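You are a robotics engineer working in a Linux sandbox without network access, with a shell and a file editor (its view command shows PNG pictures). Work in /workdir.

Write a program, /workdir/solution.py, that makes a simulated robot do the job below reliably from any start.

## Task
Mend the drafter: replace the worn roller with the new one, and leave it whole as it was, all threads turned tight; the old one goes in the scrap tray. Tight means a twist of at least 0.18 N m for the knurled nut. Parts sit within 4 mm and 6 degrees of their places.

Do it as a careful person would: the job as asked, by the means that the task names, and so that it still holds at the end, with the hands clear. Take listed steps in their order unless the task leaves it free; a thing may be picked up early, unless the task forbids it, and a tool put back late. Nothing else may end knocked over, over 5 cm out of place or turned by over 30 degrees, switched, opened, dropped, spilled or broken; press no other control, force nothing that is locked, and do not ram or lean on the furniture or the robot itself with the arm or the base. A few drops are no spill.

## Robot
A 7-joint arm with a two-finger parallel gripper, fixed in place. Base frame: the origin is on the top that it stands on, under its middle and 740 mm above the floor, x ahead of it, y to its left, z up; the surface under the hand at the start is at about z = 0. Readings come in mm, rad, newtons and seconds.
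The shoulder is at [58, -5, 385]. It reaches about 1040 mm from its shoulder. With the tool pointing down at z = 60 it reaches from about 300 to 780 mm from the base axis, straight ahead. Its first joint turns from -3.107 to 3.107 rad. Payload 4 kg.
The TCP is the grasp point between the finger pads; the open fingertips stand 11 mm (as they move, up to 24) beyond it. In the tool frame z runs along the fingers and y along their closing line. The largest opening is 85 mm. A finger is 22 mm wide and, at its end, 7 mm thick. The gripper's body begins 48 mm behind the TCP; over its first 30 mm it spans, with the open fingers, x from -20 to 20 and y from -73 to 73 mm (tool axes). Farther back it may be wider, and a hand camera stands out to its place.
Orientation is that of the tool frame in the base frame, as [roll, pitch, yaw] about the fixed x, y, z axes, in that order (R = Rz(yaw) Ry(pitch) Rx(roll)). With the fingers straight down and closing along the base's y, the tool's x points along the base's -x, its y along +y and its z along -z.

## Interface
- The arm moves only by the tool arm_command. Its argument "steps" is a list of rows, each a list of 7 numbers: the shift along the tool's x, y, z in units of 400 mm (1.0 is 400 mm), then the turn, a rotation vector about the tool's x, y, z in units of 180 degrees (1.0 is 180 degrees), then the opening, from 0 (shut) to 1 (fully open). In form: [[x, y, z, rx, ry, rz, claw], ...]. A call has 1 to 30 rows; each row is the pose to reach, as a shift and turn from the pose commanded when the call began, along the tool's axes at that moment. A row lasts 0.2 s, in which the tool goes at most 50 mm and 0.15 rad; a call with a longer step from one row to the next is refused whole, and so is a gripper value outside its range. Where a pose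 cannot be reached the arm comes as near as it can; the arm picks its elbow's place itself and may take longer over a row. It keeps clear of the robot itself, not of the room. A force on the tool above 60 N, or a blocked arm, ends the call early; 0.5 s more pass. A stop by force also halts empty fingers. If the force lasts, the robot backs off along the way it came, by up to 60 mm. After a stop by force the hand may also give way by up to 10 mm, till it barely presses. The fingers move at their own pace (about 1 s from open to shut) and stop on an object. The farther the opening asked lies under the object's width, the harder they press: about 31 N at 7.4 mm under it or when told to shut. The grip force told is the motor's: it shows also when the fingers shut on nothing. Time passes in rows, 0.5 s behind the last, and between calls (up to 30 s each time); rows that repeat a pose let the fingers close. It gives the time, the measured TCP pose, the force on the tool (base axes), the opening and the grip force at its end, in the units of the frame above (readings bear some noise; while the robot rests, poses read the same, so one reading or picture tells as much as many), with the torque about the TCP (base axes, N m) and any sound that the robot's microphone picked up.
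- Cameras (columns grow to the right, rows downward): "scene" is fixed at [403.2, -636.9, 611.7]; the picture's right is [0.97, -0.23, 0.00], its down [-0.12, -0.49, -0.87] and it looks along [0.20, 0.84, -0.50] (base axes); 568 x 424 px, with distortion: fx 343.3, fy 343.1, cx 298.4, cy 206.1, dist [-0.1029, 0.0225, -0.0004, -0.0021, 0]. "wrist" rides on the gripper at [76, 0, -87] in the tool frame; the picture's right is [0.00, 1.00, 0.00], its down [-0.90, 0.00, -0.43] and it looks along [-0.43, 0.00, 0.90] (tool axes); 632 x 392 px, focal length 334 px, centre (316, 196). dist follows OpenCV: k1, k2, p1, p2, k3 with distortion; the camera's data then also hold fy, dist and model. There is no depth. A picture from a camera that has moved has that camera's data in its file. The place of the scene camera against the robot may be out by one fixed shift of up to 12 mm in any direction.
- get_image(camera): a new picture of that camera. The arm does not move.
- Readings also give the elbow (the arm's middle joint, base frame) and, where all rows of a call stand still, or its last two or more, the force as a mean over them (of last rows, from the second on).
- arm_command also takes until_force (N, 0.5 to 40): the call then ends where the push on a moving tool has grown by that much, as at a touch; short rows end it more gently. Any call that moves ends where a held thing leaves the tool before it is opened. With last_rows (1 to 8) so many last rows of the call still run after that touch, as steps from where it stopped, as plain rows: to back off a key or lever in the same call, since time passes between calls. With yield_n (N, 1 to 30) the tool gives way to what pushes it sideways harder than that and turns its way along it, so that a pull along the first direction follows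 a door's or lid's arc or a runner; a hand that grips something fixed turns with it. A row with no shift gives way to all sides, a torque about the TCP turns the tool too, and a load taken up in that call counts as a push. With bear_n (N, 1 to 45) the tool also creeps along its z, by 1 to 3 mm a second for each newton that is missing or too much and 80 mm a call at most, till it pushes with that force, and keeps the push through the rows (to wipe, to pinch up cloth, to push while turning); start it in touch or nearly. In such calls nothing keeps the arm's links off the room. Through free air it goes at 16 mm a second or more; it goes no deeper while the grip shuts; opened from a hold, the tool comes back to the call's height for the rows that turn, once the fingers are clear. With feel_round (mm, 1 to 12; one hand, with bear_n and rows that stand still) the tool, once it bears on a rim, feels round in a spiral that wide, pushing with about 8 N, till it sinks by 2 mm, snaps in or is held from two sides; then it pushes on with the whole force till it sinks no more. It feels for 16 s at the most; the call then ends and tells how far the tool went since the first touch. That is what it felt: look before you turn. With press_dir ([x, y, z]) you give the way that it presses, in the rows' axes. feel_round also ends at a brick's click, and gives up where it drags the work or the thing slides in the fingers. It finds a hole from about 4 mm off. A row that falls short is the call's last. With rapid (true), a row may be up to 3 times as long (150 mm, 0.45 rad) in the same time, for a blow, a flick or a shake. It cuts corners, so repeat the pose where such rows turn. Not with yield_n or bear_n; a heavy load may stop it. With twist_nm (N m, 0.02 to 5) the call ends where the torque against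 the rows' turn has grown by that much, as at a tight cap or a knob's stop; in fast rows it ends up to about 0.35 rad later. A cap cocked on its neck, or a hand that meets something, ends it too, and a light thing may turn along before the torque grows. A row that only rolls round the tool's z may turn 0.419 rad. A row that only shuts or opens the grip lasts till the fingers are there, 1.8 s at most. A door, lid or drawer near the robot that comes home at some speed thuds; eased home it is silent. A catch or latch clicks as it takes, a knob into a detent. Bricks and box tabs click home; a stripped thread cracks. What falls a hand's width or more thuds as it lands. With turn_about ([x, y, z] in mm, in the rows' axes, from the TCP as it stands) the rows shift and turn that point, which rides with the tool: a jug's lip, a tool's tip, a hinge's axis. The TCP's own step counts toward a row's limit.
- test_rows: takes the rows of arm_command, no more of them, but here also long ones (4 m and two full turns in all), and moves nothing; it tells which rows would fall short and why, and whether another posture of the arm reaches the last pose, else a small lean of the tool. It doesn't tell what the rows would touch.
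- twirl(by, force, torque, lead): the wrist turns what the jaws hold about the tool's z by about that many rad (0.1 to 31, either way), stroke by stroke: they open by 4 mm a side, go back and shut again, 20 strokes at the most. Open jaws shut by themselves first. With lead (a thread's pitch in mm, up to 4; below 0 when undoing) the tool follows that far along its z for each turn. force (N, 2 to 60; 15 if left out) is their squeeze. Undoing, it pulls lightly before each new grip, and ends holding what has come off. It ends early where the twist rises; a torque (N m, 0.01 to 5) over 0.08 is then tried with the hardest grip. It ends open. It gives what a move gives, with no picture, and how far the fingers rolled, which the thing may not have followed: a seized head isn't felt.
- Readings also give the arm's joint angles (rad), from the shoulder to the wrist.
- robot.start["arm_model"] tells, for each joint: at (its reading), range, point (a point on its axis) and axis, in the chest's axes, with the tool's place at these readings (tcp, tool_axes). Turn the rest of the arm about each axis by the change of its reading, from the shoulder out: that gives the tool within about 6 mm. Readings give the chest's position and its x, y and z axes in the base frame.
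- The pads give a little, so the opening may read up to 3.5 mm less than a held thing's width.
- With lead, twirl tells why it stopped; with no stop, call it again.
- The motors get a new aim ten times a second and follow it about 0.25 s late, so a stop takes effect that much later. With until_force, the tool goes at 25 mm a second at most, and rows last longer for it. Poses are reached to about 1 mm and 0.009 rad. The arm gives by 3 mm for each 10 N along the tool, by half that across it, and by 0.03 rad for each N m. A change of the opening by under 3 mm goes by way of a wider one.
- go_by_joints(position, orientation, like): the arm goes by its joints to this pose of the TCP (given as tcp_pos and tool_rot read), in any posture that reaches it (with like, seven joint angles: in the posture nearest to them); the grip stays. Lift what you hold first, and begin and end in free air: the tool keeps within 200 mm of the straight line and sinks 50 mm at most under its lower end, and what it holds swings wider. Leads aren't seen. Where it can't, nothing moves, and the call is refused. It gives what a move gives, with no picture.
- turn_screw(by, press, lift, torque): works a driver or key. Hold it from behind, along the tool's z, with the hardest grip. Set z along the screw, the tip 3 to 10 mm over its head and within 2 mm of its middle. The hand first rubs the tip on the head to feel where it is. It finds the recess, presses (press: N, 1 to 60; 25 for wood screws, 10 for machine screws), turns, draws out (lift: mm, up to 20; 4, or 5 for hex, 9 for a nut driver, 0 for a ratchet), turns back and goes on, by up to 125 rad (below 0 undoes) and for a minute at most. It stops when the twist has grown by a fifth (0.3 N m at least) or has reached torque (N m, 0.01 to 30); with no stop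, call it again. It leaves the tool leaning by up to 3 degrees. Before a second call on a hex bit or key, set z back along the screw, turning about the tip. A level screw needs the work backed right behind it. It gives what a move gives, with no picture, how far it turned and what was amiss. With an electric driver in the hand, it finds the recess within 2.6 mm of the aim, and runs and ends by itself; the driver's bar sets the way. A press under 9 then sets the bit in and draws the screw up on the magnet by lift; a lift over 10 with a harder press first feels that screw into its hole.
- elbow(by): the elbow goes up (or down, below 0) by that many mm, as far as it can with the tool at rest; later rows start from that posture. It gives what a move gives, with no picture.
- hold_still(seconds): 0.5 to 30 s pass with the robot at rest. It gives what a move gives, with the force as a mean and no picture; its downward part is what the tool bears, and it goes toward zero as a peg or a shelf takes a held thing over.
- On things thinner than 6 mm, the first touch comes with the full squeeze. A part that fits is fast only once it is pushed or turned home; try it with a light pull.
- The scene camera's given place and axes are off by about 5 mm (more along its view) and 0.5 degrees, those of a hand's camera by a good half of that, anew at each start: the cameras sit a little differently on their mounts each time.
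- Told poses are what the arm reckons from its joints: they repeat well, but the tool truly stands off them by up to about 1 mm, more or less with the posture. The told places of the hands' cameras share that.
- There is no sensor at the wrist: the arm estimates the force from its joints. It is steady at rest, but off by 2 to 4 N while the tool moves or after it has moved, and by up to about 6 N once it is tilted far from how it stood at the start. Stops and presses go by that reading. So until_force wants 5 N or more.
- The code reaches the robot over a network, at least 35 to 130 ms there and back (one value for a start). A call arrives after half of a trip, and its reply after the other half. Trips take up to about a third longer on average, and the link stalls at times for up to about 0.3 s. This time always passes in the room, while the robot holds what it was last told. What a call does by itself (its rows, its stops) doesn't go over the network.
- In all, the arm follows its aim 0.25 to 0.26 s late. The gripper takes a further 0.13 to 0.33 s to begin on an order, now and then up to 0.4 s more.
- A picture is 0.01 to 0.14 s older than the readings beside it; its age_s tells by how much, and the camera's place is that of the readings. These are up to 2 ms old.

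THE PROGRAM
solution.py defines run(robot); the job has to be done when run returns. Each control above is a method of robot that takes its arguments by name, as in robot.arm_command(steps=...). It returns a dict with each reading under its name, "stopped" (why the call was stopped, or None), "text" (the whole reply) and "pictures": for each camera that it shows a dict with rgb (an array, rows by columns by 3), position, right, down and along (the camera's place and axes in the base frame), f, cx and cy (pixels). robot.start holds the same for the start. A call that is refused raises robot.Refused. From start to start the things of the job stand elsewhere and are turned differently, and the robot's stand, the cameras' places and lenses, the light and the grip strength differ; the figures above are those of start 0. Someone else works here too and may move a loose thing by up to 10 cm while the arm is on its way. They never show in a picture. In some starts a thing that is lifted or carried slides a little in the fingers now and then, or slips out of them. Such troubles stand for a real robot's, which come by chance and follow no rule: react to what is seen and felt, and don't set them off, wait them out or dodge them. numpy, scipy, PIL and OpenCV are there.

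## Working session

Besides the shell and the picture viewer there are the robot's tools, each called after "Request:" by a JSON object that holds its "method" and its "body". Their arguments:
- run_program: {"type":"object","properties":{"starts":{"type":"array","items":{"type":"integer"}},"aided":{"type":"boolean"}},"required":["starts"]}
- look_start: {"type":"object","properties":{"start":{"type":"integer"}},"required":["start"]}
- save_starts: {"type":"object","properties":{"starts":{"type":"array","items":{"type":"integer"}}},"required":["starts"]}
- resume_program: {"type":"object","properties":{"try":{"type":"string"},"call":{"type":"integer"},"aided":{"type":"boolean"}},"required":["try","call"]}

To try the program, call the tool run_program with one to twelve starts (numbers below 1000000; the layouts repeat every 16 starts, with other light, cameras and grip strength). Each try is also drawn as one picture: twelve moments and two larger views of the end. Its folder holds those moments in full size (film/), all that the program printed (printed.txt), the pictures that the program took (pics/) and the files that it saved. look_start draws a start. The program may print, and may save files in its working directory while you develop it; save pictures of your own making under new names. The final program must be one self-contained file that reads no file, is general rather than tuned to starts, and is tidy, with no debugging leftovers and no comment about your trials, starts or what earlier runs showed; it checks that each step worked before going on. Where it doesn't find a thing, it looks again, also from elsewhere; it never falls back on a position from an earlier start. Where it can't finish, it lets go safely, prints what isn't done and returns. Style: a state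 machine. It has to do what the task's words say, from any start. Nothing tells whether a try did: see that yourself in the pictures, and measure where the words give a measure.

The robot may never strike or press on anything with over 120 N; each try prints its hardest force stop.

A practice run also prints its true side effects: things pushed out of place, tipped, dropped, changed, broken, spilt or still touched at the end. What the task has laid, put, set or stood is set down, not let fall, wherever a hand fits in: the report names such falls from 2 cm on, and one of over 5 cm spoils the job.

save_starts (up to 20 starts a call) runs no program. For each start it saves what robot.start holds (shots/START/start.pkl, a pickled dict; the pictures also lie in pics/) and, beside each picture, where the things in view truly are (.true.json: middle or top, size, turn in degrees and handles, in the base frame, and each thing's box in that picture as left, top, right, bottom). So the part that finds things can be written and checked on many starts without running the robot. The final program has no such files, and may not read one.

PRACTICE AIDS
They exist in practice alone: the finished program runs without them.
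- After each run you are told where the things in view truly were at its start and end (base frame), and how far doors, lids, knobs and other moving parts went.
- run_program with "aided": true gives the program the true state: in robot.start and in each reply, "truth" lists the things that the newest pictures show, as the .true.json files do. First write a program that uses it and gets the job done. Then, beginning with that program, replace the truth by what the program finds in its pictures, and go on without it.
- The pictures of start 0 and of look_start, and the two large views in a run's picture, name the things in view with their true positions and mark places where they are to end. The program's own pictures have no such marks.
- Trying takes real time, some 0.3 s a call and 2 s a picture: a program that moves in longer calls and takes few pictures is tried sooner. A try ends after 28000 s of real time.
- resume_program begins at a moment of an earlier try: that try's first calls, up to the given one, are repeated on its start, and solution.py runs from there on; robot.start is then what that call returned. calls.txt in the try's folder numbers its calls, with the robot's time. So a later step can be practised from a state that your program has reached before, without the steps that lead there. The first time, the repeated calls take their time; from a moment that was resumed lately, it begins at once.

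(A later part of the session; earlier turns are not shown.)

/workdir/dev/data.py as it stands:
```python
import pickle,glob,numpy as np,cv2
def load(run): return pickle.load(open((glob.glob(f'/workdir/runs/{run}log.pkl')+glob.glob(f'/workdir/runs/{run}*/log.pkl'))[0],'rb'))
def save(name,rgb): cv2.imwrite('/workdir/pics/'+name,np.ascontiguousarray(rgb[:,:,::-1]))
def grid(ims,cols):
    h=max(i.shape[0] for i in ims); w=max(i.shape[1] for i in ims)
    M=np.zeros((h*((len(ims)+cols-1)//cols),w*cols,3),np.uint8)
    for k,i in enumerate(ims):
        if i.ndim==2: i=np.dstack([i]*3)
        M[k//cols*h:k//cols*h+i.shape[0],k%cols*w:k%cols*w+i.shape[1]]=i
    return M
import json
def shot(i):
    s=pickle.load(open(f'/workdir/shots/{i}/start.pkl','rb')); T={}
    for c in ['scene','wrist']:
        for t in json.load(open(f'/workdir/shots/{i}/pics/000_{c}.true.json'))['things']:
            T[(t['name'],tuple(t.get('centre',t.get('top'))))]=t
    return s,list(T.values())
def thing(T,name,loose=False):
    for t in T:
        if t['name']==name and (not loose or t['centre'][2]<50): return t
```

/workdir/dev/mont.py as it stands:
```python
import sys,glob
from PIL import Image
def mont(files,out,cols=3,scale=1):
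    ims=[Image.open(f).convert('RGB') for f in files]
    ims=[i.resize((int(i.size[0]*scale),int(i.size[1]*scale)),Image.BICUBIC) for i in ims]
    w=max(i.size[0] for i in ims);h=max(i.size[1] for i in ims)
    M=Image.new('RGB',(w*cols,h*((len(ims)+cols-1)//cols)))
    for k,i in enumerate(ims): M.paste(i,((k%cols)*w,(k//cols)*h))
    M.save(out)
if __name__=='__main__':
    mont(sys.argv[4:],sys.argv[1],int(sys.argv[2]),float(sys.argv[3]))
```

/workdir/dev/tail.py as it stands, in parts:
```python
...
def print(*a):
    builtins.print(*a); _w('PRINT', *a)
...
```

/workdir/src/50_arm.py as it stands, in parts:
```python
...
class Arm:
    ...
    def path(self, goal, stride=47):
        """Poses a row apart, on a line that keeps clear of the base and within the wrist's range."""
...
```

```bash
cd /workdir && ls runs/ && ls runs/014_start0 && sed -n 1,200p runs/014_start0/dbg.txt | cut -c1-260
```

```text
002_start0
003_start0
004_start0
005_start0
006_start0
007_start10
007_start13
007_start2
007_start3
008_start0
009_start0
010_start0
013_start0
013_start1
013_start14
013_start20
013_start22
013_start23
013_start25
013_start27
013_start28
013_start31
013_start5
013_start8
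014_start0
014_start13
014_start28
014_start5
calls.txt
dbg.txt
film
film.png
log.pkl
pics
printed.txt
solution.py
state_000.pkl
state_015.pkl
state_029.pkl
state_036.pkl
state_043.pkl
state_058.pkl
state_074.pkl
state_090.pkl
state_106.pkl
state_121.pkl
state_137.pkl
state_153.pkl
state_169.pkl
state_185.pkl
state_201.pkl
===== SURVEY None call 0
1 pic scene 
    matches ['0.59@532,144']
2 go_by t5 n0  [475.1, 126.3, 389.7] roll 1.57 tilt 0.003 F [-0.5, -0.8, 0.4] M -0.1 w 85.1 0.1   
3 arm_c t6 n2  [473.7, 126.5, 389.8] roll 1.57 tilt 0.003 F [0.1, -0.8, 0.4] M 0.02 w 85.1 0.0   
4 pic wrist 
    matches ['0.70@537,161']
    fit 1 v ['dark', 'gold', 'orange', 'teal'] q0.79 (536.0 163.1 2.7 | -0.1 -0.1 48.2) d (0.9 2.1 2.7 | -0.1 -0.1 -1.8) 
5 arm_c t8 n2  [480.0, 143.7, 390.5] roll 1.57 tilt 0.006 F [0.9, 0.1, 0.6] M -0.13 w 85.1 0.1   
6 pic wrist 
7 arm_c t11 n12  [478.9, 143.7, 389.9] roll 0.00 tilt 0.005 F [0.2, 0.6, 0.0] M 0.05 w 85.1 0.1   
8 pic wrist 
9 arm_c t14 n12  [479.4, 143.6, 389.4] roll -1.57 tilt 0.005 F [-1.4, 0.1, 0.3] M -0.25 w 85.1 0.1   
10 pic wrist 
    fit 3 v ['dark', 'gold', 'orange', 'teal'] q0.74 (534.1 157.9 0.4 | -0.1 -0.1 48.2) d (-5.1 -2.1 0.4 | -0.1 -0.1 -0.0) (-1.9 2.2 5.2 | -0.1 -0.2 -0.1)
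11 arm_c t16 n7  [471.1, 88.1, 145.5] roll -1.57 tilt 0.005 F [-0.1, 0.9, 0.3] M -0.04 w 85.1 0.1   
12 pic wrist 
13 arm_c t21 n20  [471.0, 87.5, 144.8] roll 1.29 tilt 0.001 F [0.3, 0.6, 0.9] M -0.01 w 85.1 0.1   
14 arm_c t22 n3  [470.8, 87.7, 145.5] roll 1.57 tilt 0.004 F [1.1, -0.4, -0.2] M -0.09 w 85.1 0.0   
15 pic wrist 
    fit 5 v ['brown', 'dark', 'gold', 'orange', 'teal'] q0.78 (534.2 157.3 0.9 | -0.2 0.0 47.8) d (-0.3 -0.4 0.4 | -0.1 0.1 -0.5) (-2.3 1.5 4.8 | -0.2 -0.2 0.4)
    matches ['0.82@774,127', '0.54@771,97', '0.54@777,157', '0.52@744,133', '0.50@741,88']
    fit 3 v ['red'] q0.55 (768.6 129.8 0.1 | -0.0 -0.0 82.2) d (1.7 5.9 0.1 | -0.0 -0.0 -0.6) 
    fit 3 v ['red'] q0.34 (764.4 98.2 0.1 | -0.0 -0.0 82.6) d (0.0 6.9 0.1 | -0.0 -0.0 -0.2) 
    fit 3 v ['red'] q0.30 (771.9 155.0 0.3 | -0.0 -0.0 82.1) d (-2.9 5.0 0.3 | -0.0 -0.0 -0.7) 
    fit 3 v ['red'] q0.18 (741.0 133.6 -0.1 | 0.0 0.0 82.3) d (-0.4 3.3 -0.1 | 0.0 0.0 4.5) 
    fit 3 v ['red'] q0.23 (725.6 88.3 -0.2 | -0.0 0.0 -7.7) d (-15.5 -2.0 -0.2 | -0.0 0.0 -0.5) 
    matches ['0.78@150,229', '0.48@105,199', '0.48@180,187', '0.46@138,157', '0.42@120,226']
    fit 3 v ['teal'] q0.93 (148.7 230.7 13.1 | -0.0 0.1 76.6) d (1.0 1.8 -3.8 | -0.0 0.1 -1.2) 
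    fit 3 v ['teal'] q0.24 (101.9 202.2 19.1 | 0.0 -1.2 -9.1) d (-3.7 2.4 2.2 | 0.0 -1.2 -1.9) 
    fit 3 v ['teal'] q0.15 (183.2 186.0 15.9 | 0.0 -0.7 -7.7) d (3.2 -0.9 -1.0 | 0.0 -0.7 -0.4) 
    fit 3 v ['teal'] q0.33 (134.5 156.1 15.2 | -0.0 1.5 80.6) d (-1.7 3.6 -1.7 | -0.0 1.5 -2.2) 
    fit 3 v ['teal'] q0.21 (118.4 231.3 18.9 | -0.0 1.9 121.5) d (5.2 -1.2 2.0 | -0.0 1.9 -1.3) 
    parking weighting arm (540.2 -28.7 10.0 | 0.0 0.0 10.0)
    parking near nut (396.2 31.3 8.0 | 0.0 0.0 0.0)
    parking far nut (444.2 271.3 8.0 | 0.0 0.0 0.0)
===== UNSCREW near nut call 15
16 arm_c t25 n2  [470.8, 87.8, 159.7] roll 1.57 tilt 0.002 F [0.5, 0.0, 0.2] M -0.08 w 44.0 0.1   
17 arm_c t27 n4  [471.3, 87.9, 159.8] roll 1.15 tilt 0.007 F [0.5, 0.6, 1.0] M -0.09 w 44.0 0.1   
18 pic wrist 
    fit 1 v ['brown', 'dark', 'gold', 'orange', 'teal'] q0.76 (534.4 157.1 0.9 | -0.2 0.0 47.7) d (-0.0 -0.3 -0.0 | -0.0 0.0 -0.0) 
    fit 1 v ['gold'] q0.92 (471.0 87.7 98.9 | -0.2 0.0 47.7) d (0.0 -0.0 -3.0 | 0.0 0.0 0.0) 
    nut height -0.0
19 arm_c t28 n2  [470.3, 87.9, 154.6] roll 1.14 tilt 0.002 F [0.2, 0.2, 0.5] M -0.18 w 44.0 0.1   
20 pic wrist 
    fit 1 v ['brown', 'dark', 'gold', 'orange', 'teal'] q0.77 (534.2 157.3 0.7 | -0.2 0.0 47.8) d (-0.0 0.4 -0.2 | -0.0 0.0 0.0) 
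    fit 1 v ['gold'] q0.95 (470.8 88.0 98.7 | -0.2 0.0 47.8) d (0.0 0.0 -3.0 | -0.0 0.0 0.0) 
    nut height -0.0
21 arm_c t29 n2  [470.7, 88.1, 145.8] roll 1.15 tilt 0.009 F [-0.3, 0.3, 1.1] M -0.17 w 44.0 0.2   
22 arm_c t30 n2  [470.7, 88.4, 140.3] roll 1.14 tilt 0.007 F [-0.2, -0.5, 1.2] M 0.09 w 44.0 0.0   
23 arm_c t33 n10 uf [470.6, 88.0, 118.1] roll 1.15 tilt 0.002 F [-0.3, -0.6, 0.4] M -0.02 w 44.0 0.1   
24 twirl t111 n0  [470.3, 89.2, 121.4] roll -2.53 tilt 0.010 F [-0.8, -0.4, 0.6] M -0.06 w 45.1 0.1 -15.184  
25 twirl t183 n0  [470.6, 89.0, 124.2] roll -2.52 tilt 0.024 F [-0.1, -0.9, 1.1] M -0.13 w 45.1 0.0 -12.566  
26 twirl t220 n0  [470.4, 87.8, 130.7] roll -2.52 tilt 0.025 F [-0.4, 0.3, -0.6] M -0.05 w 30.0 31.0 -6.283 it has come off its thread and is still held 
27 arm_c t221 n3  [470.3, 87.8, 130.5] roll -2.52 tilt 0.025 F [-0.3, 0.3, -0.4] M -0.03 w 30.0 30.5   
28 arm_c t223 n6 uf [470.3, 87.9, 140.5] roll -2.52 tilt 0.025 F [-0.7, 0.5, -1.0] M -0.08 w 30.0 31.3   
29 arm_c t224 n2  [469.7, 87.9, 160.2] roll -2.52 tilt 0.025 F [-0.6, -0.8, -0.8] M -0.16 w 30.0 30.7   
===== PARK near nut call 29
30 arm_c t228 n18  [395.8, 30.9, 160.0] roll 1.48 tilt 0.003 F [-0.5, -0.7, -0.8] M -0.13 w 30.0 30.6   
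31 pic wrist true in hand knurled nut [ 0.1  0.2 20. ] tilt 1
    fit 1 v ['gold'] q0.37 (396.9 23.3 135.0 | 0.1 0.1 -90.0) d (7.7 1.1 0.0 | 0.0 -0.0 -0.0) 
    grip (0.0 0.0 25.0 | 0.0 -0.0 0.0)
32 arm_c t230 n4  [396.8, 31.2, 55.0] roll 1.48 tilt 0.003 F [-0.4, -0.4, 0.0] M -0.06 w 30.0 30.9   
33 arm_c t233 n13 uf [397.1, 31.6, 28.2] roll 1.48 tilt 0.006 F [0.3, -1.8, 5.0] M -0.19 w 30.0 30.2   
    lower gap None off (-0.2 1.0 -4.8 | 0.2 -0.3 0.0)
PRINT Setback (set aside the near nut): the bench is not clear there
34 arm_c t234 n3  [397.1, 31.6, 28.2] roll 1.48 tilt 0.006 F [0.2, -1.8, 5.0] M -0.2 w 30.0 30.7   
35 arm_c t237 n12 uf [396.5, 31.6, 51.0] roll 1.48 tilt 0.007 F [-1.1, -0.4, -0.7] M -0.09 w 30.0 30.7   
36 arm_c t239 n4  [396.8, 30.7, 160.2] roll 1.48 tilt 0.007 F [-0.8, 0.0, -0.9] M -0.03 w 30.0 30.5   
===== PARK near nut call 36
    parking near nut (360.2 -28.7 8.0 | 0.0 0.0 0.0)
37 arm_c t240 n5  [360.3, -28.6, 159.4] roll 1.14 tilt 0.004 F [-0.4, -0.8, -0.3] M 0.0 w 30.0 31.3   
38 pic wrist true in hand knurled nut [-0.6 -0.  20.4] tilt 1
    fit 1 v ['gold'] q0.26 (362.1 -27.4 134.4 | -0.1 0.2 -119.9) d (-1.8 1.0 -0.0 | -0.0 -0.0 0.0) 
    grip (0.0 0.0 25.0 | 0.0 -0.0 0.0)
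39 arm_c t242 n4  [359.1, -29.0, 56.0] roll 1.14 tilt 0.008 F [-0.2, -0.3, -0.1] M -0.18 w 30.0 31.1   
40 arm_c t246 n14 uf [360.7, -28.6, 28.4] roll 1.15 tilt 0.004 F [0.0, -1.1, 0.8] M -0.12 w 30.0 30.8  stopped in row 14: the force on the tool changed by as much as was asked; the commanded pose now lies on the r 
    lower gap -4.5673995115430195 off (-0.2 0.3 -4.6 | -0.0 -0.2 0.2)
41 arm_c t247 n3  [360.7, -28.6, 28.4] roll 1.15 tilt 0.004 F [0.1, -1.1, 0.6] M -0.13 w 44.0 0.0   
42 arm_c t248 n2  [360.4, -28.4, 58.6] roll 1.15 tilt 0.004 F [0.3, 0.7, 0.8] M -0.06 w 44.0 0.0   
43 arm_c t250 n4  [360.2, -28.6, 159.8] roll 1.15 tilt 0.004 F [-0.8, -0.4, 0.2] M -0.03 w 44.0 0.1   
===== UNSCREW far nut call 43
44 arm_c t252 n9  [597.5, 227.3, 160.2] roll 0.96 tilt 0.004 F [0.1, -0.7, 0.2] M -0.16 w 44.0 0.0   
45 pic wrist 
    fit 1 v ['brown', 'dark', 'gold', 'orange', 'teal'] q0.78 (533.8 157.6 0.9 | -0.2 0.0 47.8) d (-0.0 0.4 0.2 | 0.0 0.0 0.1) 
    fit 1 v ['gold'] q0.86 (596.8 227.5 98.8 | -0.2 0.0 47.8) d (0.0 0.0 -3.1 | -0.0 0.0 0.0) 
    nut height -0.1
46 arm_c t254 n2  [596.8, 227.7, 154.2] roll 0.95 tilt 0.004 F [-0.8, -0.1, 0.0] M -0.02 w 44.0 0.1   
47 pic wrist 
    fit 1 v ['brown', 'dark', 'gold', 'orange', 'teal'] q0.74 (533.6 157.5 1.1 | -0.2 0.0 47.8) d (-0.2 0.1 0.2 | 0.0 0.0 0.0) 
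    fit 1 v ['gold'] q0.86 (596.6 227.4 99.0 | -0.2 0.0 47.8) d (0.0 0.0 -3.1 | -0.0 0.0 0.0) 
    nut height -0.1
48 arm_c t255 n2  [595.9, 227.1, 147.3] roll 0.96 tilt 0.004 F [-1.0, -0.1, 0.2] M -0.1 w 44.0 0.1   
49 arm_c t256 n2  [596.8, 227.8, 140.4] roll 0.95 tilt 0.005 F [-0.5, -0.6, 0.3] M 0.01 w 44.0 0.2   
50 arm_c t259 n10 uf [596.7, 227.7, 118.3] roll 0.96 tilt 0.005 F [-0.4, -0.9, 0.6] M -0.09 w 44.0 0.0   
51 twirl t337 n0  [596.2, 228.6, 121.5] roll -2.89 tilt 0.003 F [-0.4, -0.2, 0.5] M -0.05 w 45.1 0.0 -15.01  
52 twirl t411 n0  [596.3, 229.1, 124.1] roll -2.89 tilt 0.009 F [-0.4, 0.1, 0.1] M -0.13 w 45.1 0.0 -12.566  
53 twirl t476 n0  [596.3, 229.6, 124.8] roll 0.85 tilt 0.011 F [-0.3, -1.0, 0.6] M 0.0 w 44.8 0.0 -7.924  
54 twirl t523 n0  [596.8, 229.9, 125.6] roll 0.72 tilt 0.012 F [-0.5, -0.3, 1.5] M -0.04 w 45.1 0.0 -2.67 it turns too hard, or the strokes slip, at about 0.52 N m 
55 twirl t593 n0  [595.6, 228.7, 127.1] roll 0.78 tilt 0.020 F [-0.4, -0.3, 1.4] M -0.07 w 45.1 0.0 -7.418  
PRINT Setback (unscrew the far nut): the nut did not come off
56 arm_c t595 n3  [595.6, 228.7, 127.1] roll 0.78 tilt 0.020 F [-0.4, -0.4, 1.3] M 0.03 w 43.1 0.1   
57 arm_c t596 n3  [595.6, 228.7, 127.1] roll 0.78 tilt 0.020 F [-0.3, -0.5, 1.3] M 0.01 w 43.1 0.0   
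58 arm_c t598 n2  [595.7, 229.0, 160.9] roll 0.78 tilt 0.020 F [-1.2, -0.6, 0.5] M -0.02 w 43.1 0.0   
===== UNSCREW far nut call 58
59 arm_c t599 n3  [596.5, 227.3, 159.5] roll 0.96 tilt 0.005 F [-0.5, -0.5, 0.8] M -0.04 w 43.1 0.0   
60 pic wrist 
    fit 1 v ['brown', 'dark', 'gold', 'orange', 'teal'] q0.50 (533.7 157.3 1.0 | -0.2 0.0 47.9) d (-0.1 -0.3 -0.1 | 0.0 -0.0 0.1) 
    fit 1 v ['gold'] q0.89 (596.7 227.2 105.0 | -0.2 0.0 47.9) d (0.0 -0.0 3.1 | -0.0 0.0 -0.0) 
    nut height 6.1
61 arm_c t600 n2  [596.6, 227.3, 160.5] roll 0.96 tilt 0.009 F [-0.7, -0.4, 1.5] M -0.12 w 43.1 0.1   
62 pic wrist 
    fit 1 v ['brown', 'dark', 'gold', 'orange', 'teal'] q0.50 (533.7 157.4 1.0 | -0.2 0.0 47.8) d (0.1 0.1 -0.1 | 0.0 -0.0 -0.0) 
    fit 1 v ['gold'] q0.83 (596.6 227.3 104.9 | -0.2 0.0 47.8) d (0.0 -0.0 3.0 | -0.0 0.0 0.0) 
    nut height 6.0
63 arm_c t601 n2  [596.5, 227.5, 152.2] roll 0.95 tilt 0.005 F [0.3, 0.1, 1.8] M -0.17 w 43.1 0.1   
64 arm_c t602 n2  [596.5, 227.5, 146.5] roll 0.96 tilt 0.007 F [0.0, -0.2, 0.9] M 0.03 w 43.1 0.1   
65 arm_c t605 n10 uf [596.3, 227.5, 123.8] roll 0.96 tilt 0.004 F [-0.5, -0.4, 0.7] M -0.15 w 43.1 0.1   
66 twirl t654 n0  [596.0, 228.5, 125.1] roll 1.27 tilt 0.008 F [-0.5, -1.3, 1.5] M -0.03 w 44.0 0.1 -4.032 it turns too hard, or the strokes slip, at about 0.50 N m 
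67 twirl t704 n0  [596.1, 228.6, 125.4] roll 0.21 tilt 0.006 F [-1.8, -1.1, 0.2] M 0.03 w 45.1 0.0 -2.775 it turns too hard, or the strokes slip, at about 0.50 N m 
68 twirl t754 n0  [596.0, 228.6, 126.9] roll 0.21 tilt 0.009 F [-1.1, -1.3, 0.8] M -0.05 w 45.1 0.1 -3.822 it turns too hard, or the strokes slip, at about 0.51 N m 
69 twirl t804 n0  [596.0, 229.1, 127.7] roll 0.21 tilt 0.013 F [-1.6, -0.3, 0.6] M 0.14 w 45.1 0.0 -3.822 it turns too hard, or the strokes slip, at about 0.51 N m 
70 twirl t854 n0  [596.8, 229.4, 129.2] roll 0.21 tilt 0.018 F [-1.4, -0.8, -0.1] M -0.05 w 45.1 0.0 -3.822 it turns too hard, or the strokes slip, at about 0.52 N m 
71 twirl t928 n0  [595.4, 228.4, 130.5] roll 0.30 tilt 0.021 F [-1.2, -0.2, -0.4] M -0.06 w 44.8 0.1 -8.5  
PRINT Setback (unscrew the far nut): the nut did not come off
72 arm_c t930 n3  [595.4, 228.4, 130.5] roll 0.30 tilt 0.021 F [-1.2, 0.0, -0.4] M -0.09 w 43.7 0.1   
73 arm_c t931 n3  [595.4, 228.4, 130.5] roll 0.30 tilt 0.021 F [-1.2, -0.1, -0.2] M -0.05 w 43.7 0.2   
74 arm_c t932 n2  [595.2, 228.9, 160.2] roll 0.30 tilt 0.022 F [-1.2, -1.1, 0.4] M -0.08 w 43.7 0.1   
===== UNSCREW far nut call 74
75 arm_c t933 n2  [596.7, 227.0, 160.3] roll 0.43 tilt 0.007 F [-0.8, -0.6, 0.2] M -0.1 w 43.7 0.0   
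76 pic wrist 
    fit 1 v ['brown', 'dark', 'gold', 'orange', 'teal'] q0.50 (533.6 157.5 0.8 | -0.2 0.0 47.9) d (0.1 0.2 -0.1 | -0.0 -0.0 0.0) 
    fit 1 v ['gold'] q0.82 (596.5 227.5 105.2 | -0.2 0.0 47.9) d (0.0 -0.0 3.4 | 0.0 0.0 -0.0) 
    nut height 6.4
77 arm_c t934 n2  [596.8, 227.7, 160.3] roll 0.43 tilt 0.004 F [-0.5, -0.7, 0.2] M 0.0 w 43.7 0.0   
78 pic wrist 
    fit 1 v ['brown', 'dark', 'gold', 'orange', 'teal'] q0.48 (533.6 157.3 0.8 | -0.2 0.0 47.8) d (-0.2 -0.2 -0.0 | -0.0 -0.0 -0.1) 
    fit 1 v ['gold'] q0.84 (596.6 227.1 104.7 | -0.2 0.0 47.8) d (0.0 -0.0 2.9 | 0.0 0.0 0.0) 
    nut height 5.9
79 arm_c t936 n2  [596.1, 227.5, 151.7] roll 0.43 tilt 0.006 F [-0.8, -0.3, -0.6] M 0.0 w 43.7 0.0   
80 arm_c t937 n2  [596.4, 226.6, 146.5] roll 0.43 tilt 0.006 F [-1.1, 0.7, -0.4] M -0.03 w 43.7 0.0   
81 arm_c t939 n10 uf [596.6, 227.2, 124.0] roll 0.43 tilt 0.004 F [-0.8, -0.9, 0.6] M 0.04 w 43.7 0.1   
82 twirl t1013 n0  [596.0, 228.9, 126.4] roll -0.70 tilt 0.011 F [-0.2, -0.5, -0.1] M -0.09 w 44.8 0.2 -8.36  
83 twirl t1096 n0  [596.3, 229.6, 128.1] roll 0.74 tilt 0.013 F [-0.4, -1.1, -0.2] M -0.16 w 45.1 0.1 -10.542 it turns too hard, or the strokes slip, at about 0.52 N m 
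84 twirl t1146 n0  [595.9, 228.8, 129.0] roll 0.21 tilt 0.017 F [-1.5, -1.1, 1.0] M 0.14 w 45.1 0.0 -3.299 it turns too hard, or the strokes slip, at about 0.50 N m 
85 twirl t1198 n0  [595.8, 229.2, 129.9] roll 1.23 tilt 0.019 F [-0.6, -0.7, 0.4] M -0.04 w 45.1 0.0 -4.974 it turns too hard, or the strokes slip, at about 0.52 N m 
86 twirl t1282 n0  [595.8, 228.9, 131.7] roll 0.73 tilt 0.020 F [-0.9, -0.5, 0.2] M -0.15 w 45.1 0.1 -6.353 it turns too hard, or the strokes slip, at about 0.49 N m 
87 twirl t1325 n0  [593.8, 231.0, 136.5] roll 0.25 tilt 0.024 F [-1.1, -1.0, 0.4] M -0.04 w 0.0 23.2 -3.752 the grip shut on nothing 
PRINT Setback (unscrew the far nut): the nut did not come off
88 arm_c t1327 n3  [593.1, 231.0, 135.8] roll 0.25 tilt 0.024 F [-0.5, -0.6, 0.7] M -0.04 w 43.1 0.1   
89 arm_c t1328 n3  [593.1, 231.0, 135.8] roll 0.25 tilt 0.024 F [-0.6, -0.6, 0.6] M 0.0 w 43.1 0.0   
90 arm_c t1330 n2  [593.5, 230.5, 160.9] roll 0.25 tilt 0.026 F [-0.8, -0.2, 0.5] M -0.02 w 43.1 0.0   
===== UNSCREW far nut call 90
91 arm_c t1331 n3  [597.0, 227.3, 160.0] roll 0.44 tilt 0.002 F [-0.2, -0.4, -0.1] M -0.16 w 43.1 0.1   
92 pic wrist 
    fit 1 v ['brown', 'dark', 'gold', 'orange', 'teal'] q0.49 (533.9 157.6 0.7 | -0.2 -0.0 47.9) d (0.4 0.0 -0.1 | -0.0 -0.0 0.1) 
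    fit 1 v ['gold'] q0.78 (596.6 227.5 105.0 | -0.2 -0.0 47.9) d (0.0 -0.0 3.2 | 0.0 0.0 -0.0) 
    nut height 6.2
93 arm_c t1332 n2  [595.7, 227.4, 159.8] roll 0.44 tilt 0.006 F [0.1, 0.2, 0.4] M -0.11 w 43.1 0.0   
94 pic wrist 
    fit 1 v ['brown', 'dark', 'gold', 'orange', 'teal'] q0.49 (533.4 157.3 0.8 | -0.2 -0.0 47.9) d (-0.5 0.1 0.0 | -0.0 -0.0 -0.0) 
    fit 1 v ['gold'] q0.86 (596.2 227.2 104.6 | -0.2 -0.0 47.9) d (0.0 -0.0 2.9 | 0.0 0.0 -0.0) 
    nut height 5.9
95 arm_c t1333 n2  [596.3, 227.6, 152.5] roll 0.44 tilt 0.007 F [0.0, -0.4, 1.4] M -0.1 w 43.1 0.0   
96 arm_c t1334 n2  [596.3, 227.7, 146.5] roll 0.43 tilt 0.008 F [-0.6, -1.0, 0.7] M -0.15 w 43.1 0.1   
97 arm_c t1337 n10 uf [595.7, 226.6, 123.3] roll 0.44 tilt 0.005 F [-1.0, -0.4, 0.0] M -0.06 w 43.1 0.0   
98 twirl t1388 n0  [595.8, 228.4, 124.5] roll 1.26 tilt 0.008 F [-0.4, 0.0, -0.1] M -0.12 w 44.0 0.0 -4.538 it turns too hard, or the strokes slip, at about 0.48 N m 
99 twirl t1459 n0  [595.8, 229.0, 125.7] roll 1.24 tilt 0.015 F [0.3, -0.6, 0.6] M -0.15 w 44.8 0.1 -7.33  
100 twirl t1528 n0  [595.5, 228.9, 126.6] roll 1.38 tilt 0.020 F [0.3, -1.2, 0.9] M -0.21 w 45.1 0.0 -6.458  
101 twirl t1605 n0  [595.5, 229.2, 127.8] roll 1.35 tilt 0.021 F [0.0, -0.8, -0.1] M -0.2 w 45.1 0.1 -6.283  
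102 twirl t1678 n0  [595.6, 229.2, 130.5] roll 0.73 tilt 0.025 F [0.5, -0.5, -0.8] M -0.12 w 45.1 0.0 -5.306 it turns too hard, or the strokes slip, at about 0.51 N m 
103 twirl t1764 n0  [596.3, 228.5, 133.0] roll -0.13 tilt 0.027 F [-0.9, -0.4, 0.1] M -0.18 w 44.8 0.1 -8.604  
PRINT Setback (unscrew the far nut): the nut did not come off
104 arm_c t1766 n3  [596.3, 228.5, 132.9] roll -0.13 tilt 0.027 F [-0.8, -0.4, -0.1] M -0.17 w 52.4 1.7   
105 arm_c t1767 n3  [596.3, 228.5, 132.9] roll -0.13 tilt 0.027 F [-1.0, -0.5, -0.1] M -0.17 w 43.7 0.0   
106 arm_c t1768 n2  [596.2, 228.4, 160.3] roll -0.13 tilt 0.027 F [0.5, -0.7, 0.3] M -0.21 w 43.7 0.0   
===== UNSCREW far nut call 106
107 arm_c t1769 n2  [595.5, 227.7, 160.1] roll -0.09 tilt 0.003 F [0.4, -0.7, 0.6] M -0.01 w 43.7 0.0   
108 pic wrist 
    fit 1 v ['brown', 'dark', 'gold', 'orange', 'teal'] q0.56 (533.3 157.3 0.7 | -0.2 -0.0 47.8) d (-0.1 0.1 -0.0 | 0.0 -0.0 -0.1) 
    fit 1 v ['gold'] q0.81 (596.2 227.2 104.6 | -0.2 -0.0 47.8) d (0.0 0.0 2.8 | 0.0 0.0 -0.0) 
    nut height 5.8
109 arm_c t1770 n2  [596.8, 226.5, 160.2] roll -0.09 tilt 0.007 F [0.1, -0.8, 0.5] M -0.16 w 43.7 0.2   
110 pic wrist 
    fit 1 v ['brown', 'dark', 'gold', 'orange', 'teal'] q0.56 (533.3 157.3 0.8 | -0.2 -0.0 47.8) d (0.0 0.0 0.1 | 0.0 -0.0 -0.0) 
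    fit 1 v ['gold'] q0.84 (596.2 227.2 104.5 | -0.2 -0.0 47.8) d (0.0 0.0 2.7 | 0.0 0.0 0.0) 
    nut height 5.7
111 arm_c t1771 n2  [595.8, 227.1, 151.6] roll -0.09 tilt 0.004 F [-1.1, -0.6, -0.2] M -0.17 w 43.7 0.0   
112 arm_c t1772 n2  [596.4, 227.8, 145.6] roll -0.09 tilt 0.004 F [-1.5, -0.7, 0.4] M -0.26 w 43.7 0.0   
113 arm_c t1775 n10 uf [595.8, 227.6, 124.3] roll -0.09 tilt 0.007 F [-0.4, -1.1, 0.7] M -0.19 w 43.7 0.1   
114 twirl t1849 n0  [595.8, 228.9, 126.4] roll -0.70 tilt 0.011 F [0.4, -1.0, 0.6] M -0.04 w 44.8 0.0 -8.866  
115 twirl t1921 n0  [595.9, 228.9, 129.2] roll -3.01 tilt 0.008 F [-0.5, -0.3, 0.8] M -0.01 w 44.8 0.0 -13.456  
116 twirl t1999 n0  [596.3, 229.1, 129.8] roll -0.16 tilt 0.015 F [0.1, -0.2, 1.8] M -0.14 w 44.8 0.0 -6.021  
117 twirl t2087 n0  [596.0, 228.6, 133.4] roll 2.04 tilt 0.022 F [0.0, 0.1, 1.0] M -0.11 w 45.6 0.2 -12.322  
118 twirl t2103 n0  [595.9, 229.3, 136.6] roll 2.21 tilt 0.021 F [0.5, 0.1, 1.6] M -0.27 w 0.0 20.2 -0.175 the grip shut on nothing 
PRINT Setback (unscrew the far nut): the nut did not come off
119 arm_c t2106 n3  [595.8, 229.3, 136.9] roll 2.21 tilt 0.021 F [0.8, -0.2, 0.7] M -0.17 w 43.7 0.0   
120 arm_c t2107 n3  [595.8, 229.3, 136.8] roll 2.21 tilt 0.021 F [0.7, -0.1, 0.7] M -0.13 w 43.7 0.1   
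121 arm_c t2108 n2  [596.4, 229.3, 160.0] roll 2.21 tilt 0.021 F [-0.8, -0.8, 0.7] M -0.07 w 43.7 0.1   
===== UNSCREW far nut call 121
```

```bash
cd /workdir && ls runs/014_start0/pics | head -40 | tr '\n' ' '; python3 - <<'E'
import sys; sys.path.insert(0,'dev')
from data import *
L=load('014_start0/')
for k,e in enumerate(L[:24]):
    t=[ (x['name'],x.get('centre'),x.get('yaw',x.get('turn')),x.get('tilt')) for x in (e['truth'] or []) if 'nut' in x['name'] or 'arm' in x['name']]
    print(k,e['n'],t)
print(L[12]['truth'])
E
```

```text
000_scene.json 000_scene.png 000_wrist.json 000_wrist.png 001_scene.json 001_scene.png 005_wrist.json 005_wrist.png 007_wrist.json 007_wrist.png 009_wrist.json 009_wrist.png 012_wrist.json 012_wrist.png 014_wrist.json 014_wrist.png 018_wrist.json 018_wrist.png 022_wrist.json 022_wrist.png 024_wrist.json 024_wrist.png 039_wrist.json 039_wrist.png 047_wrist.json 047_wrist.png 055_wrist.json 055_wrist.png 057_wrist.json 057_wrist.png 075_wrist.json 075_wrist.png 077_wrist.json 077_wrist.png 097_wrist.json 097_wrist.png 099_wrist.json 099_wrist.png 117_wrist.json 117_wrist.png 0 1 [('weighting arm', [533.0, 159.0, 80.0], 48.0, 0), ('knurled nut', [470.0, 89.0, 98.0], 48.0, 0), ('knurled nut', [596.0, 229.0, 98.0], 48.0, 0)]
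1 4 [('weighting arm', [533.0, 159.0, 80.0], 48.0, 0), ('knurled nut', [470.0, 89.0, 98.0], 48.0, 0), ('knurled nut', [596.0, 229.0, 98.0], 48.0, 0)]
2 6 [('weighting arm', [533.0, 159.0, 80.0], 48.0, 0), ('knurled nut', [470.0, 89.0, 98.0], 48.0, 0), ('knurled nut', [596.0, 229.0, 98.0], 48.0, 0)]
3 8 [('weighting arm', [533.0, 159.0, 80.0], 48.0, 0), ('knurled nut', [470.0, 89.0, 98.0], 48.0, 0), ('knurled nut', [596.0, 229.0, 98.0], 48.0, 0)]
4 10 [('weighting arm', [533.0, 159.0, 80.0], 48.0, 0), ('knurled nut', [470.0, 89.0, 98.0], 48.0, 0), ('knurled nut', [596.0, 229.0, 98.0], 48.0, 0)]
5 12 [('weighting arm', [533.0, 159.0, 80.0], 48.0, 0), ('knurled nut', [470.0, 89.0, 98.0], 48.0, 0), ('knurled nut', [596.0, 229.0, 98.0], 48.0, 0)]
6 15 [('weighting arm', [533.0, 159.0, 80.0], 48.0, 0), ('knurled nut', [470.0, 89.0, 98.0], 48.0, 0), ('knurled nut', [596.0, 229.0, 98.0], 48.0, 0)]
7 18 [('weighting arm', [533.0, 159.0, 80.0], 48.0, 0), ('knurled nut', [470.0, 89.0, 98.0], 48.0, 0), ('knurled nut', [596.0, 229.0, 98.0], 48.0, 0)]
8 20 [('weighting arm', [533.0, 159.0, 80.0], 48.0, 0), ('knurled nut', [470.0, 89.0, 98.0], 48.0, 0), ('knurled nut', [596.0, 229.0, 98.0], 48.0, 0)]
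9 31 [('weighting arm', [533.0, 159.0, 80.0], 48.0, 0), ('knurled nut', [396.0, 31.0, 140.0], 58.0, 1), ('knurled nut', [596.0, 229.0, 98.0], 48.0, 0)]
10 38 [('weighting arm', [533.0, 159.0, 80.0], 48.0, 0), ('knurled nut', [360.0, -29.0, 139.0], 29.0, 1), ('knurled nut', [596.0, 229.0, 98.0], 48.0, 0)]
11 45 [('weighting arm', [533.0, 159.0, 80.0], 48.0, 0), ('knurled nut', [360.0, -29.0, 8.0], 29.0, 0), ('knurled nut', [596.0, 229.0, 98.0], 48.0, 0)]
12 47 [('weighting arm', [533.0, 159.0, 80.0], 48.0, 0), ('knurled nut', [360.0, -29.0, 8.0], 29.0, 0), ('knurled nut', [596.0, 229.0, 98.0], 48.0, 0)]
13 60 [('weighting arm', [533.0, 159.0, 80.0], 48.0, 0), ('knurled nut', [360.0, -29.0, 8.0], 29.0, 0), ('knurled nut', [596.0, 229.0, 104.0], -172.0, 0)]
14 62 [('weighting arm', [533.0, 159.0, 80.0], 48.0, 0), ('knurled nut', [360.0, -29.0, 8.0], 29.0, 0), ('knurled nut', [596.0, 229.0, 104.0], -172.0, 0)]
15 76 [('weighting arm', [533.0, 159.0, 80.0], 48.0, 0), ('knurled nut', [360.0, -29.0, 8.0], 29.0, 0), ('knurled nut', [596.0, 229.0, 104.0], -172.0, 0)]
16 78 [('weighting arm', [533.0, 159.0, 80.0], 48.0, 0), ('knurled nut', [360.0, -29.0, 8.0], 29.0, 0), ('knurled nut', [596.0, 229.0, 104.0], -172.0, 0)]
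17 92 [('weighting arm', [533.0, 159.0, 80.0], 48.0, 0), ('knurled nut', [360.0, -29.0, 8.0], 29.0, 0), ('knurled nut', [596.0, 229.0, 104.0], -176.0, 0)]
18 94 [('weighting arm', [533.0, 159.0, 80.0], 48.0, 0), ('knurled nut', [360.0, -29.0, 8.0], 29.0, 0), ('knurled nut', [596.0, 229.0, 104.0], -176.0, 0)]
19 108 [('weighting arm', [533.0, 159.0, 80.0], 48.0, 0), ('knurled nut', [360.0, -29.0, 8.0], 29.0, 0), ('knurled nut', [596.0, 229.0, 104.0], -172.0, 0)]
20 110 [('weighting arm', [533.0, 159.0, 80.0], 48.0, 0), ('knurled nut', [360.0, -29.0, 8.0], 29.0, 0), ('knurled nut', [596.0, 229.0, 104.0], -172.0, 0)]
21 123 [('weighting arm', [533.0, 159.0, 80.0], 48.0, 0), ('knurled nut', [360.0, -29.0, 8.0], 29.0, 0), ('knurled nut', [596.0, 229.0, 104.0], -172.0, 0)]
22 125 [('weighting arm', [533.0, 159.0, 80.0], 48.0, 0), ('knurled nut', [360.0, -29.0, 8.0], 29.0, 0), ('knurled nut', [596.0, 229.0, 104.0], -172.0, 0)]
23 139 [('weighting arm', [533.0, 159.0, 80.0], 48.0, 0), ('knurled nut', [360.0, -29.0, 8.0], 29.0, 0), ('knurled nut', [596.0, 229.0, 104.0], -172.0, 0)]
[{'name': 'drafter stand', 'centre': [533.0, 159.0, 49.0], 'size': [230.0, 152.0, 97.0], 'yaw': 48.0, 'tilt': 0, 'foot_top_z': [0.0, 97.0]}, {'name': 'roller', 'centre': [499.0, 122.0, 62.0], 'size': [28.0, 144.0, 28.0], 'yaw': 48.0, 'tilt': 0, 'foot_top_z': [48.0, 76.0]}, {'name': 'roller', 'centre': [149.0, 231.0, 14.0], 'size': [28.0, 144.0, 28.0], 'yaw': -13.0, 'tilt': 34, 'foot_top_z': [-5.0, 33.0]}, {'name': 'roller', 'centre': [566.0, 196.0, 62.0], 'size': [28.0, 144.0, 28.0], 'yaw': 48.0, 'tilt': 0, 'foot_top_z': [48.0, 76.0]}, {'name': 'weighting arm', 'centre': [533.0, 159.0, 80.0], 'size': [216.0, 26.0, 20.0], 'yaw': 48.0, 'tilt': 0, 'foot_top_z': [70.0, 90.0]}, {'name': 'knurled nut', 'centre':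 [360.0, -29.0, 8.0], 'size': [30.0, 30.0, 16.0], 'yaw': 29.0, 'tilt': 0, 'foot_top_z': [0.0, 16.0]}, {'name': 'knurled nut', 'centre': [596.0, 229.0, 98.0], 'size': [30.0, 30.0, 16.0], 'yaw': 48.0, 'tilt': 0, 'foot_top_z': [90.0, 106.0]}, {'name': 'worn roller', 'centre': [533.0, 159.0, 62.0], 'size': [28.0, 144.0, 28.0], 'yaw': 48.0, 'tilt': 0, 'foot_top_z': [48.0, 76.0]}, {'name': 'draft scrap', 'top': [766.0, 129.0, 4.0], 'size': [114.0, 194.0], 'yaw': -8.0}, {'name': 'drafter leaflet', 'centre': [527.0, 444.0, 133.0], 'size': [420.0, 193.0, 265.0], 'yaw': -2.0, 'tilt': 0, 'foot_top_z': [0.0, 265.0]}, {'name': 'scrap tray', 'centre': [766.0, 129.0, 16.0], 'size': [120.0, 200.0, 32.0], 'yaw': -8.0, 'tilt': 0, 'foot_top_z': [0.0, 32.0]}, {'name': 'spare roller board', 'centre': [282.0, 145.0, 17.0], 'size': [100.0, 190.0, 33.0], 'yaw': 9.0, 'tilt': 0, 'foot_top_z': [0.0, 33.0]}]
```

```bash
cd /workdir && grep -h "twirl\|=====\|nut height\|PRINT" runs/014_start13/dbg.txt | cut -c1-220 | head -60; echo; grep -h "twirl\|=====\|nut height\|PRINT" runs/014_start28/dbg.txt | cut -c1-220 | head -60
```

```text
===== SURVEY None call 0
===== UNSCREW near nut call 16
    nut height -0.1
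    nut height -0.2
25 twirl t120 n0  [501.8, 17.6, 120.4] roll -2.65 tilt 0.009 F [1.2, 0.4, 1.1] M 0.02 w 44.8 0.2 -15.01  
26 twirl t192 n0  [501.8, 17.9, 123.5] roll -2.65 tilt 0.009 F [0.5, 2.0, 0.9] M 0.05 w 44.8 0.1 -12.566  
27 twirl t255 n0  [501.7, 18.1, 124.5] roll 1.77 tilt 0.008 F [0.1, 0.1, 1.4] M 0.03 w 45.1 0.0 -7.487  
28 twirl t323 n0  [502.2, 18.0, 127.0] roll -2.61 tilt 0.015 F [1.3, 0.3, 1.4] M 0.06 w 44.0 0.0 -11.362  
29 twirl t387 n0  [501.4, 17.4, 129.4] roll -2.53 tilt 0.015 F [1.0, 1.0, 1.7] M 0.06 w 44.8 0.2 -9.442  
PRINT Setback (unscrew the near nut): the nut did not come off
===== UNSCREW near nut call 32
    nut height 5.7
    nut height 5.5
40 twirl t419 n0  [501.7, 18.5, 127.7] roll -2.57 tilt 0.009 F [2.6, 0.8, 0.4] M 0.06 w 29.2 39.8 -2.461 it has come off its thread and is still held 
===== PARK near nut call 43
===== UNSCREW far nut call 50
    nut height -0.1
    nut height -0.0
58 twirl t522 n0  [679.2, -45.4, 120.5] roll -3.06 tilt 0.007 F [0.4, 0.5, 1.9] M 0.15 w 44.8 0.1 -14.486  
59 twirl t595 n0  [679.3, -45.5, 123.6] roll -3.06 tilt 0.009 F [-0.1, 0.1, 0.9] M 0.01 w 44.8 0.1 -12.566  
60 twirl t659 n0  [678.7, -45.3, 125.3] roll 1.36 tilt 0.009 F [0.4, 2.0, 1.7] M 0.04 w 45.1 0.1 -7.487  
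61 twirl t730 n0  [677.9, -45.5, 126.9] roll -3.01 tilt 0.011 F [1.1, 1.8, 2.5] M 0.09 w 44.0 0.0 -11.362  
62 twirl t796 n0  [678.3, -45.8, 128.6] roll -2.95 tilt 0.008 F [1.8, 0.4, 1.0] M 0.02 w 44.8 0.1 -9.442  
PRINT Setback (unscrew the far nut): the nut did not come off
===== UNSCREW far nut call 65
    nut height 6.1
    nut height 6.0
73 twirl t827 n0  [681.8, -45.5, 127.8] roll -2.96 tilt 0.006 F [1.2, -0.1, 0.5] M 0.01 w 29.2 39.7 -1.937 it has come off its thread and is still held 
===== PARK far nut call 76
PRINT Setback (set aside the far nut): the bench is not clear there
===== PARK far nut call 83
PRINT Setback (set aside the far nut): the bench is not clear there
===== PARK far nut call 90
PRINT Setback (set aside the far nut): the bench is not clear there
===== PARK far nut call 97
PRINT Setback (set aside the far nut): the bench is not clear there
===== PARK far nut call 104
PRINT Setback (set aside the far nut): the bench is not clear there
===== PARK far nut call 111
PRINT Setback (set aside the far nut): the bench is not clear there
===== PARK far nut call 118
PRINT Setback (set aside the far nut): the bench is not clear there
===== PARK far nut call 125
PRINT Setback (set aside the far nut): the bench is not clear there
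===== PARK far nut call 132
PRINT Setback (set aside the far nut): the bench is not clear there
===== PARK far nut call 139
PRINT Setback (set aside the far nut): the bench is not clear there
===== PARK far nut call 146
PRINT Setback: the bench is not clear there
PRINT Setback: the bench is not clear there
PRINT Setback: the bench is not clear there
PRINT Not done: could not set aside the far nut, nor do the steps after it.

===== SURVEY None call 0
===== UNSCREW near nut call 16
    nut height -0.4
    nut height -0.3
25 twirl t113 n0  [455.1, 116.5, 121.5] roll -2.46 tilt 0.012 F [-0.3, -1.1, -1.3] M -0.09 w 45.1 0.0 -15.184  
26 twirl t185 n0  [455.4, 116.7, 125.0] roll -2.46 tilt 0.003 F [0.2, -0.3, -1.4] M -0.23 w 45.1 0.0 -12.566  
27 twirl t222 n0  [455.3, 117.5, 131.1] roll -2.46 tilt 0.001 F [1.0, -0.7, -1.5] M -0.12 w 30.0 29.1 -6.283 it has come off its thread and is still held 
===== PARK near nut call 30
PRINT Setback (set aside the near nut): the bench is not clear there
===== PARK near nut call 38
PRINT Setback (set aside the near nut): the bench is not clear there
===== PARK near nut call 45
PRINT Setback (set aside the near nut): the bench is not clear there
===== PARK near nut call 52
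PRINT Setback (set aside the near nut): the bench is not clear there
===== PARK near nut call 61
PRINT Setback (set aside the near nut): the near nut is not between the fingers
===== PARK near nut call 65
===== UNSCREW far nut call 85
    nut height 0.1
    nut height 0.1
93 twirl t386 n0  [642.4, 104.1, 120.6] roll -2.87 tilt 0.009 F [0.9, 1.2, -0.6] M -0.22 w 45.1 0.0 -13.09  
94 twirl t459 n0  [642.5, 103.8, 123.9] roll -3.05 tilt 0.016 F [-0.6, 1.0, -0.5] M -0.13 w 45.1 0.2 -12.392  
95 twirl t540 n0  [642.2, 104.3, 126.2] roll 1.26 tilt 0.021 F [1.2, 0.0, -0.2] M 0.04 w 44.8 0.1 -10.612  
96 twirl t610 n0  [642.2, 103.7, 130.5] roll -2.94 tilt 0.018 F [1.0, -0.1, 0.2] M -0.14 w 44.8 0.0 -11.537  
97 twirl t680 n0  [642.4, 104.7, 131.4] roll 0.30 tilt 0.018 F [1.1, -0.3, -0.6] M -0.16 w 44.4 0.1 -6.405  
PRINT Setback (unscrew the far nut): the nut did not come off
===== UNSCREW far nut call 100
    nut height 6.3
    nut height 6.4
108 twirl t710 n0  [640.8, 104.9, 129.1] roll -2.92 tilt 0.008 F [1.2, 0.4, -1.0] M -0.24 w 29.6 29.0 -2.985 it has come off its thread and is still held 
===== PARK far nut call 111
PRINT Setback (set aside the far nut): the bench is not clear there
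===== PARK far nut call 118
PRINT Setback (set aside the far nut): the bench is not clear there
===== PARK far nut call 125
PRINT Setback (set aside the far nut): the bench is not clear there
===== PARK far nut call 132
PRINT Setback (set aside the far nut): the bench is not clear there
===== PARK far nut call 139
PRINT Setback (set aside the far nut): the bench is not clear there
===== PARK far nut call 146
PRINT Setback (set aside the far nut): the bench is not clear there
===== PARK far nut call 153
PRINT Setback (set aside the far nut): the bench is not clear there
===== PARK far nut call 163
PRINT Setback (set aside the far nut): the bench is not clear there
===== PARK far nut call 170
PRINT Setback (set aside the far nut): the bench is not clear there
===== PARK far nut call 179
PRINT Setback (set aside the far nut): the bench is not clear there
===== PARK far nut call 186
PRINT Setback: the bench is not clear there
PRINT Setback: the bench is not clear there
PRINT Setback: the bench is not clear there
PRINT Not done: could not set aside the far nut, nor do the steps after it.
```

```bash
cd /workdir && python3 dev/mont.py pics/stuck.png 2 1.3 runs/014_start0/pics/057_wrist.png runs/014_start0/pics/075_wrist.png runs/014_start0/pics/077_wrist.png runs/014_start0/pics/097_wrist.png; cat runs/014_start0/calls.txt | sed -n 48,58p | cut -c1-300; cat runs/014_start0/printed.txt | head -30
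```

```text
48 254.9 s arm_command
49 256.0 s arm_command
50 258.6 s arm_command
51 337.3 s twirl
52 411.2 s twirl
53 475.5 s twirl
54 523.2 s twirl
55 593.4 s twirl
56 595.2 s arm_command
57 596.4 s arm_command
58 597.5 s arm_command
Setback (set aside the near nut): the bench is not clear there
Setback (unscrew the far nut): the nut did not come off
Setback (unscrew the far nut): the nut did not come off
Setback (unscrew the far nut): the nut did not come off
Setback (unscrew the far nut): the nut did not come off
Setback (unscrew the far nut): the nut did not come off
Setback (unscrew the far nut): the nut did not come off
Setback (unscrew the far nut): the nut did not come off
Setback (unscrew the far nut): the nut did not come off
Setback (unscrew the far nut): the nut did not come off
Setback (unscrew the far nut): the nut did not come off
Not done: could not unscrew the far nut, nor do the steps after it.
```

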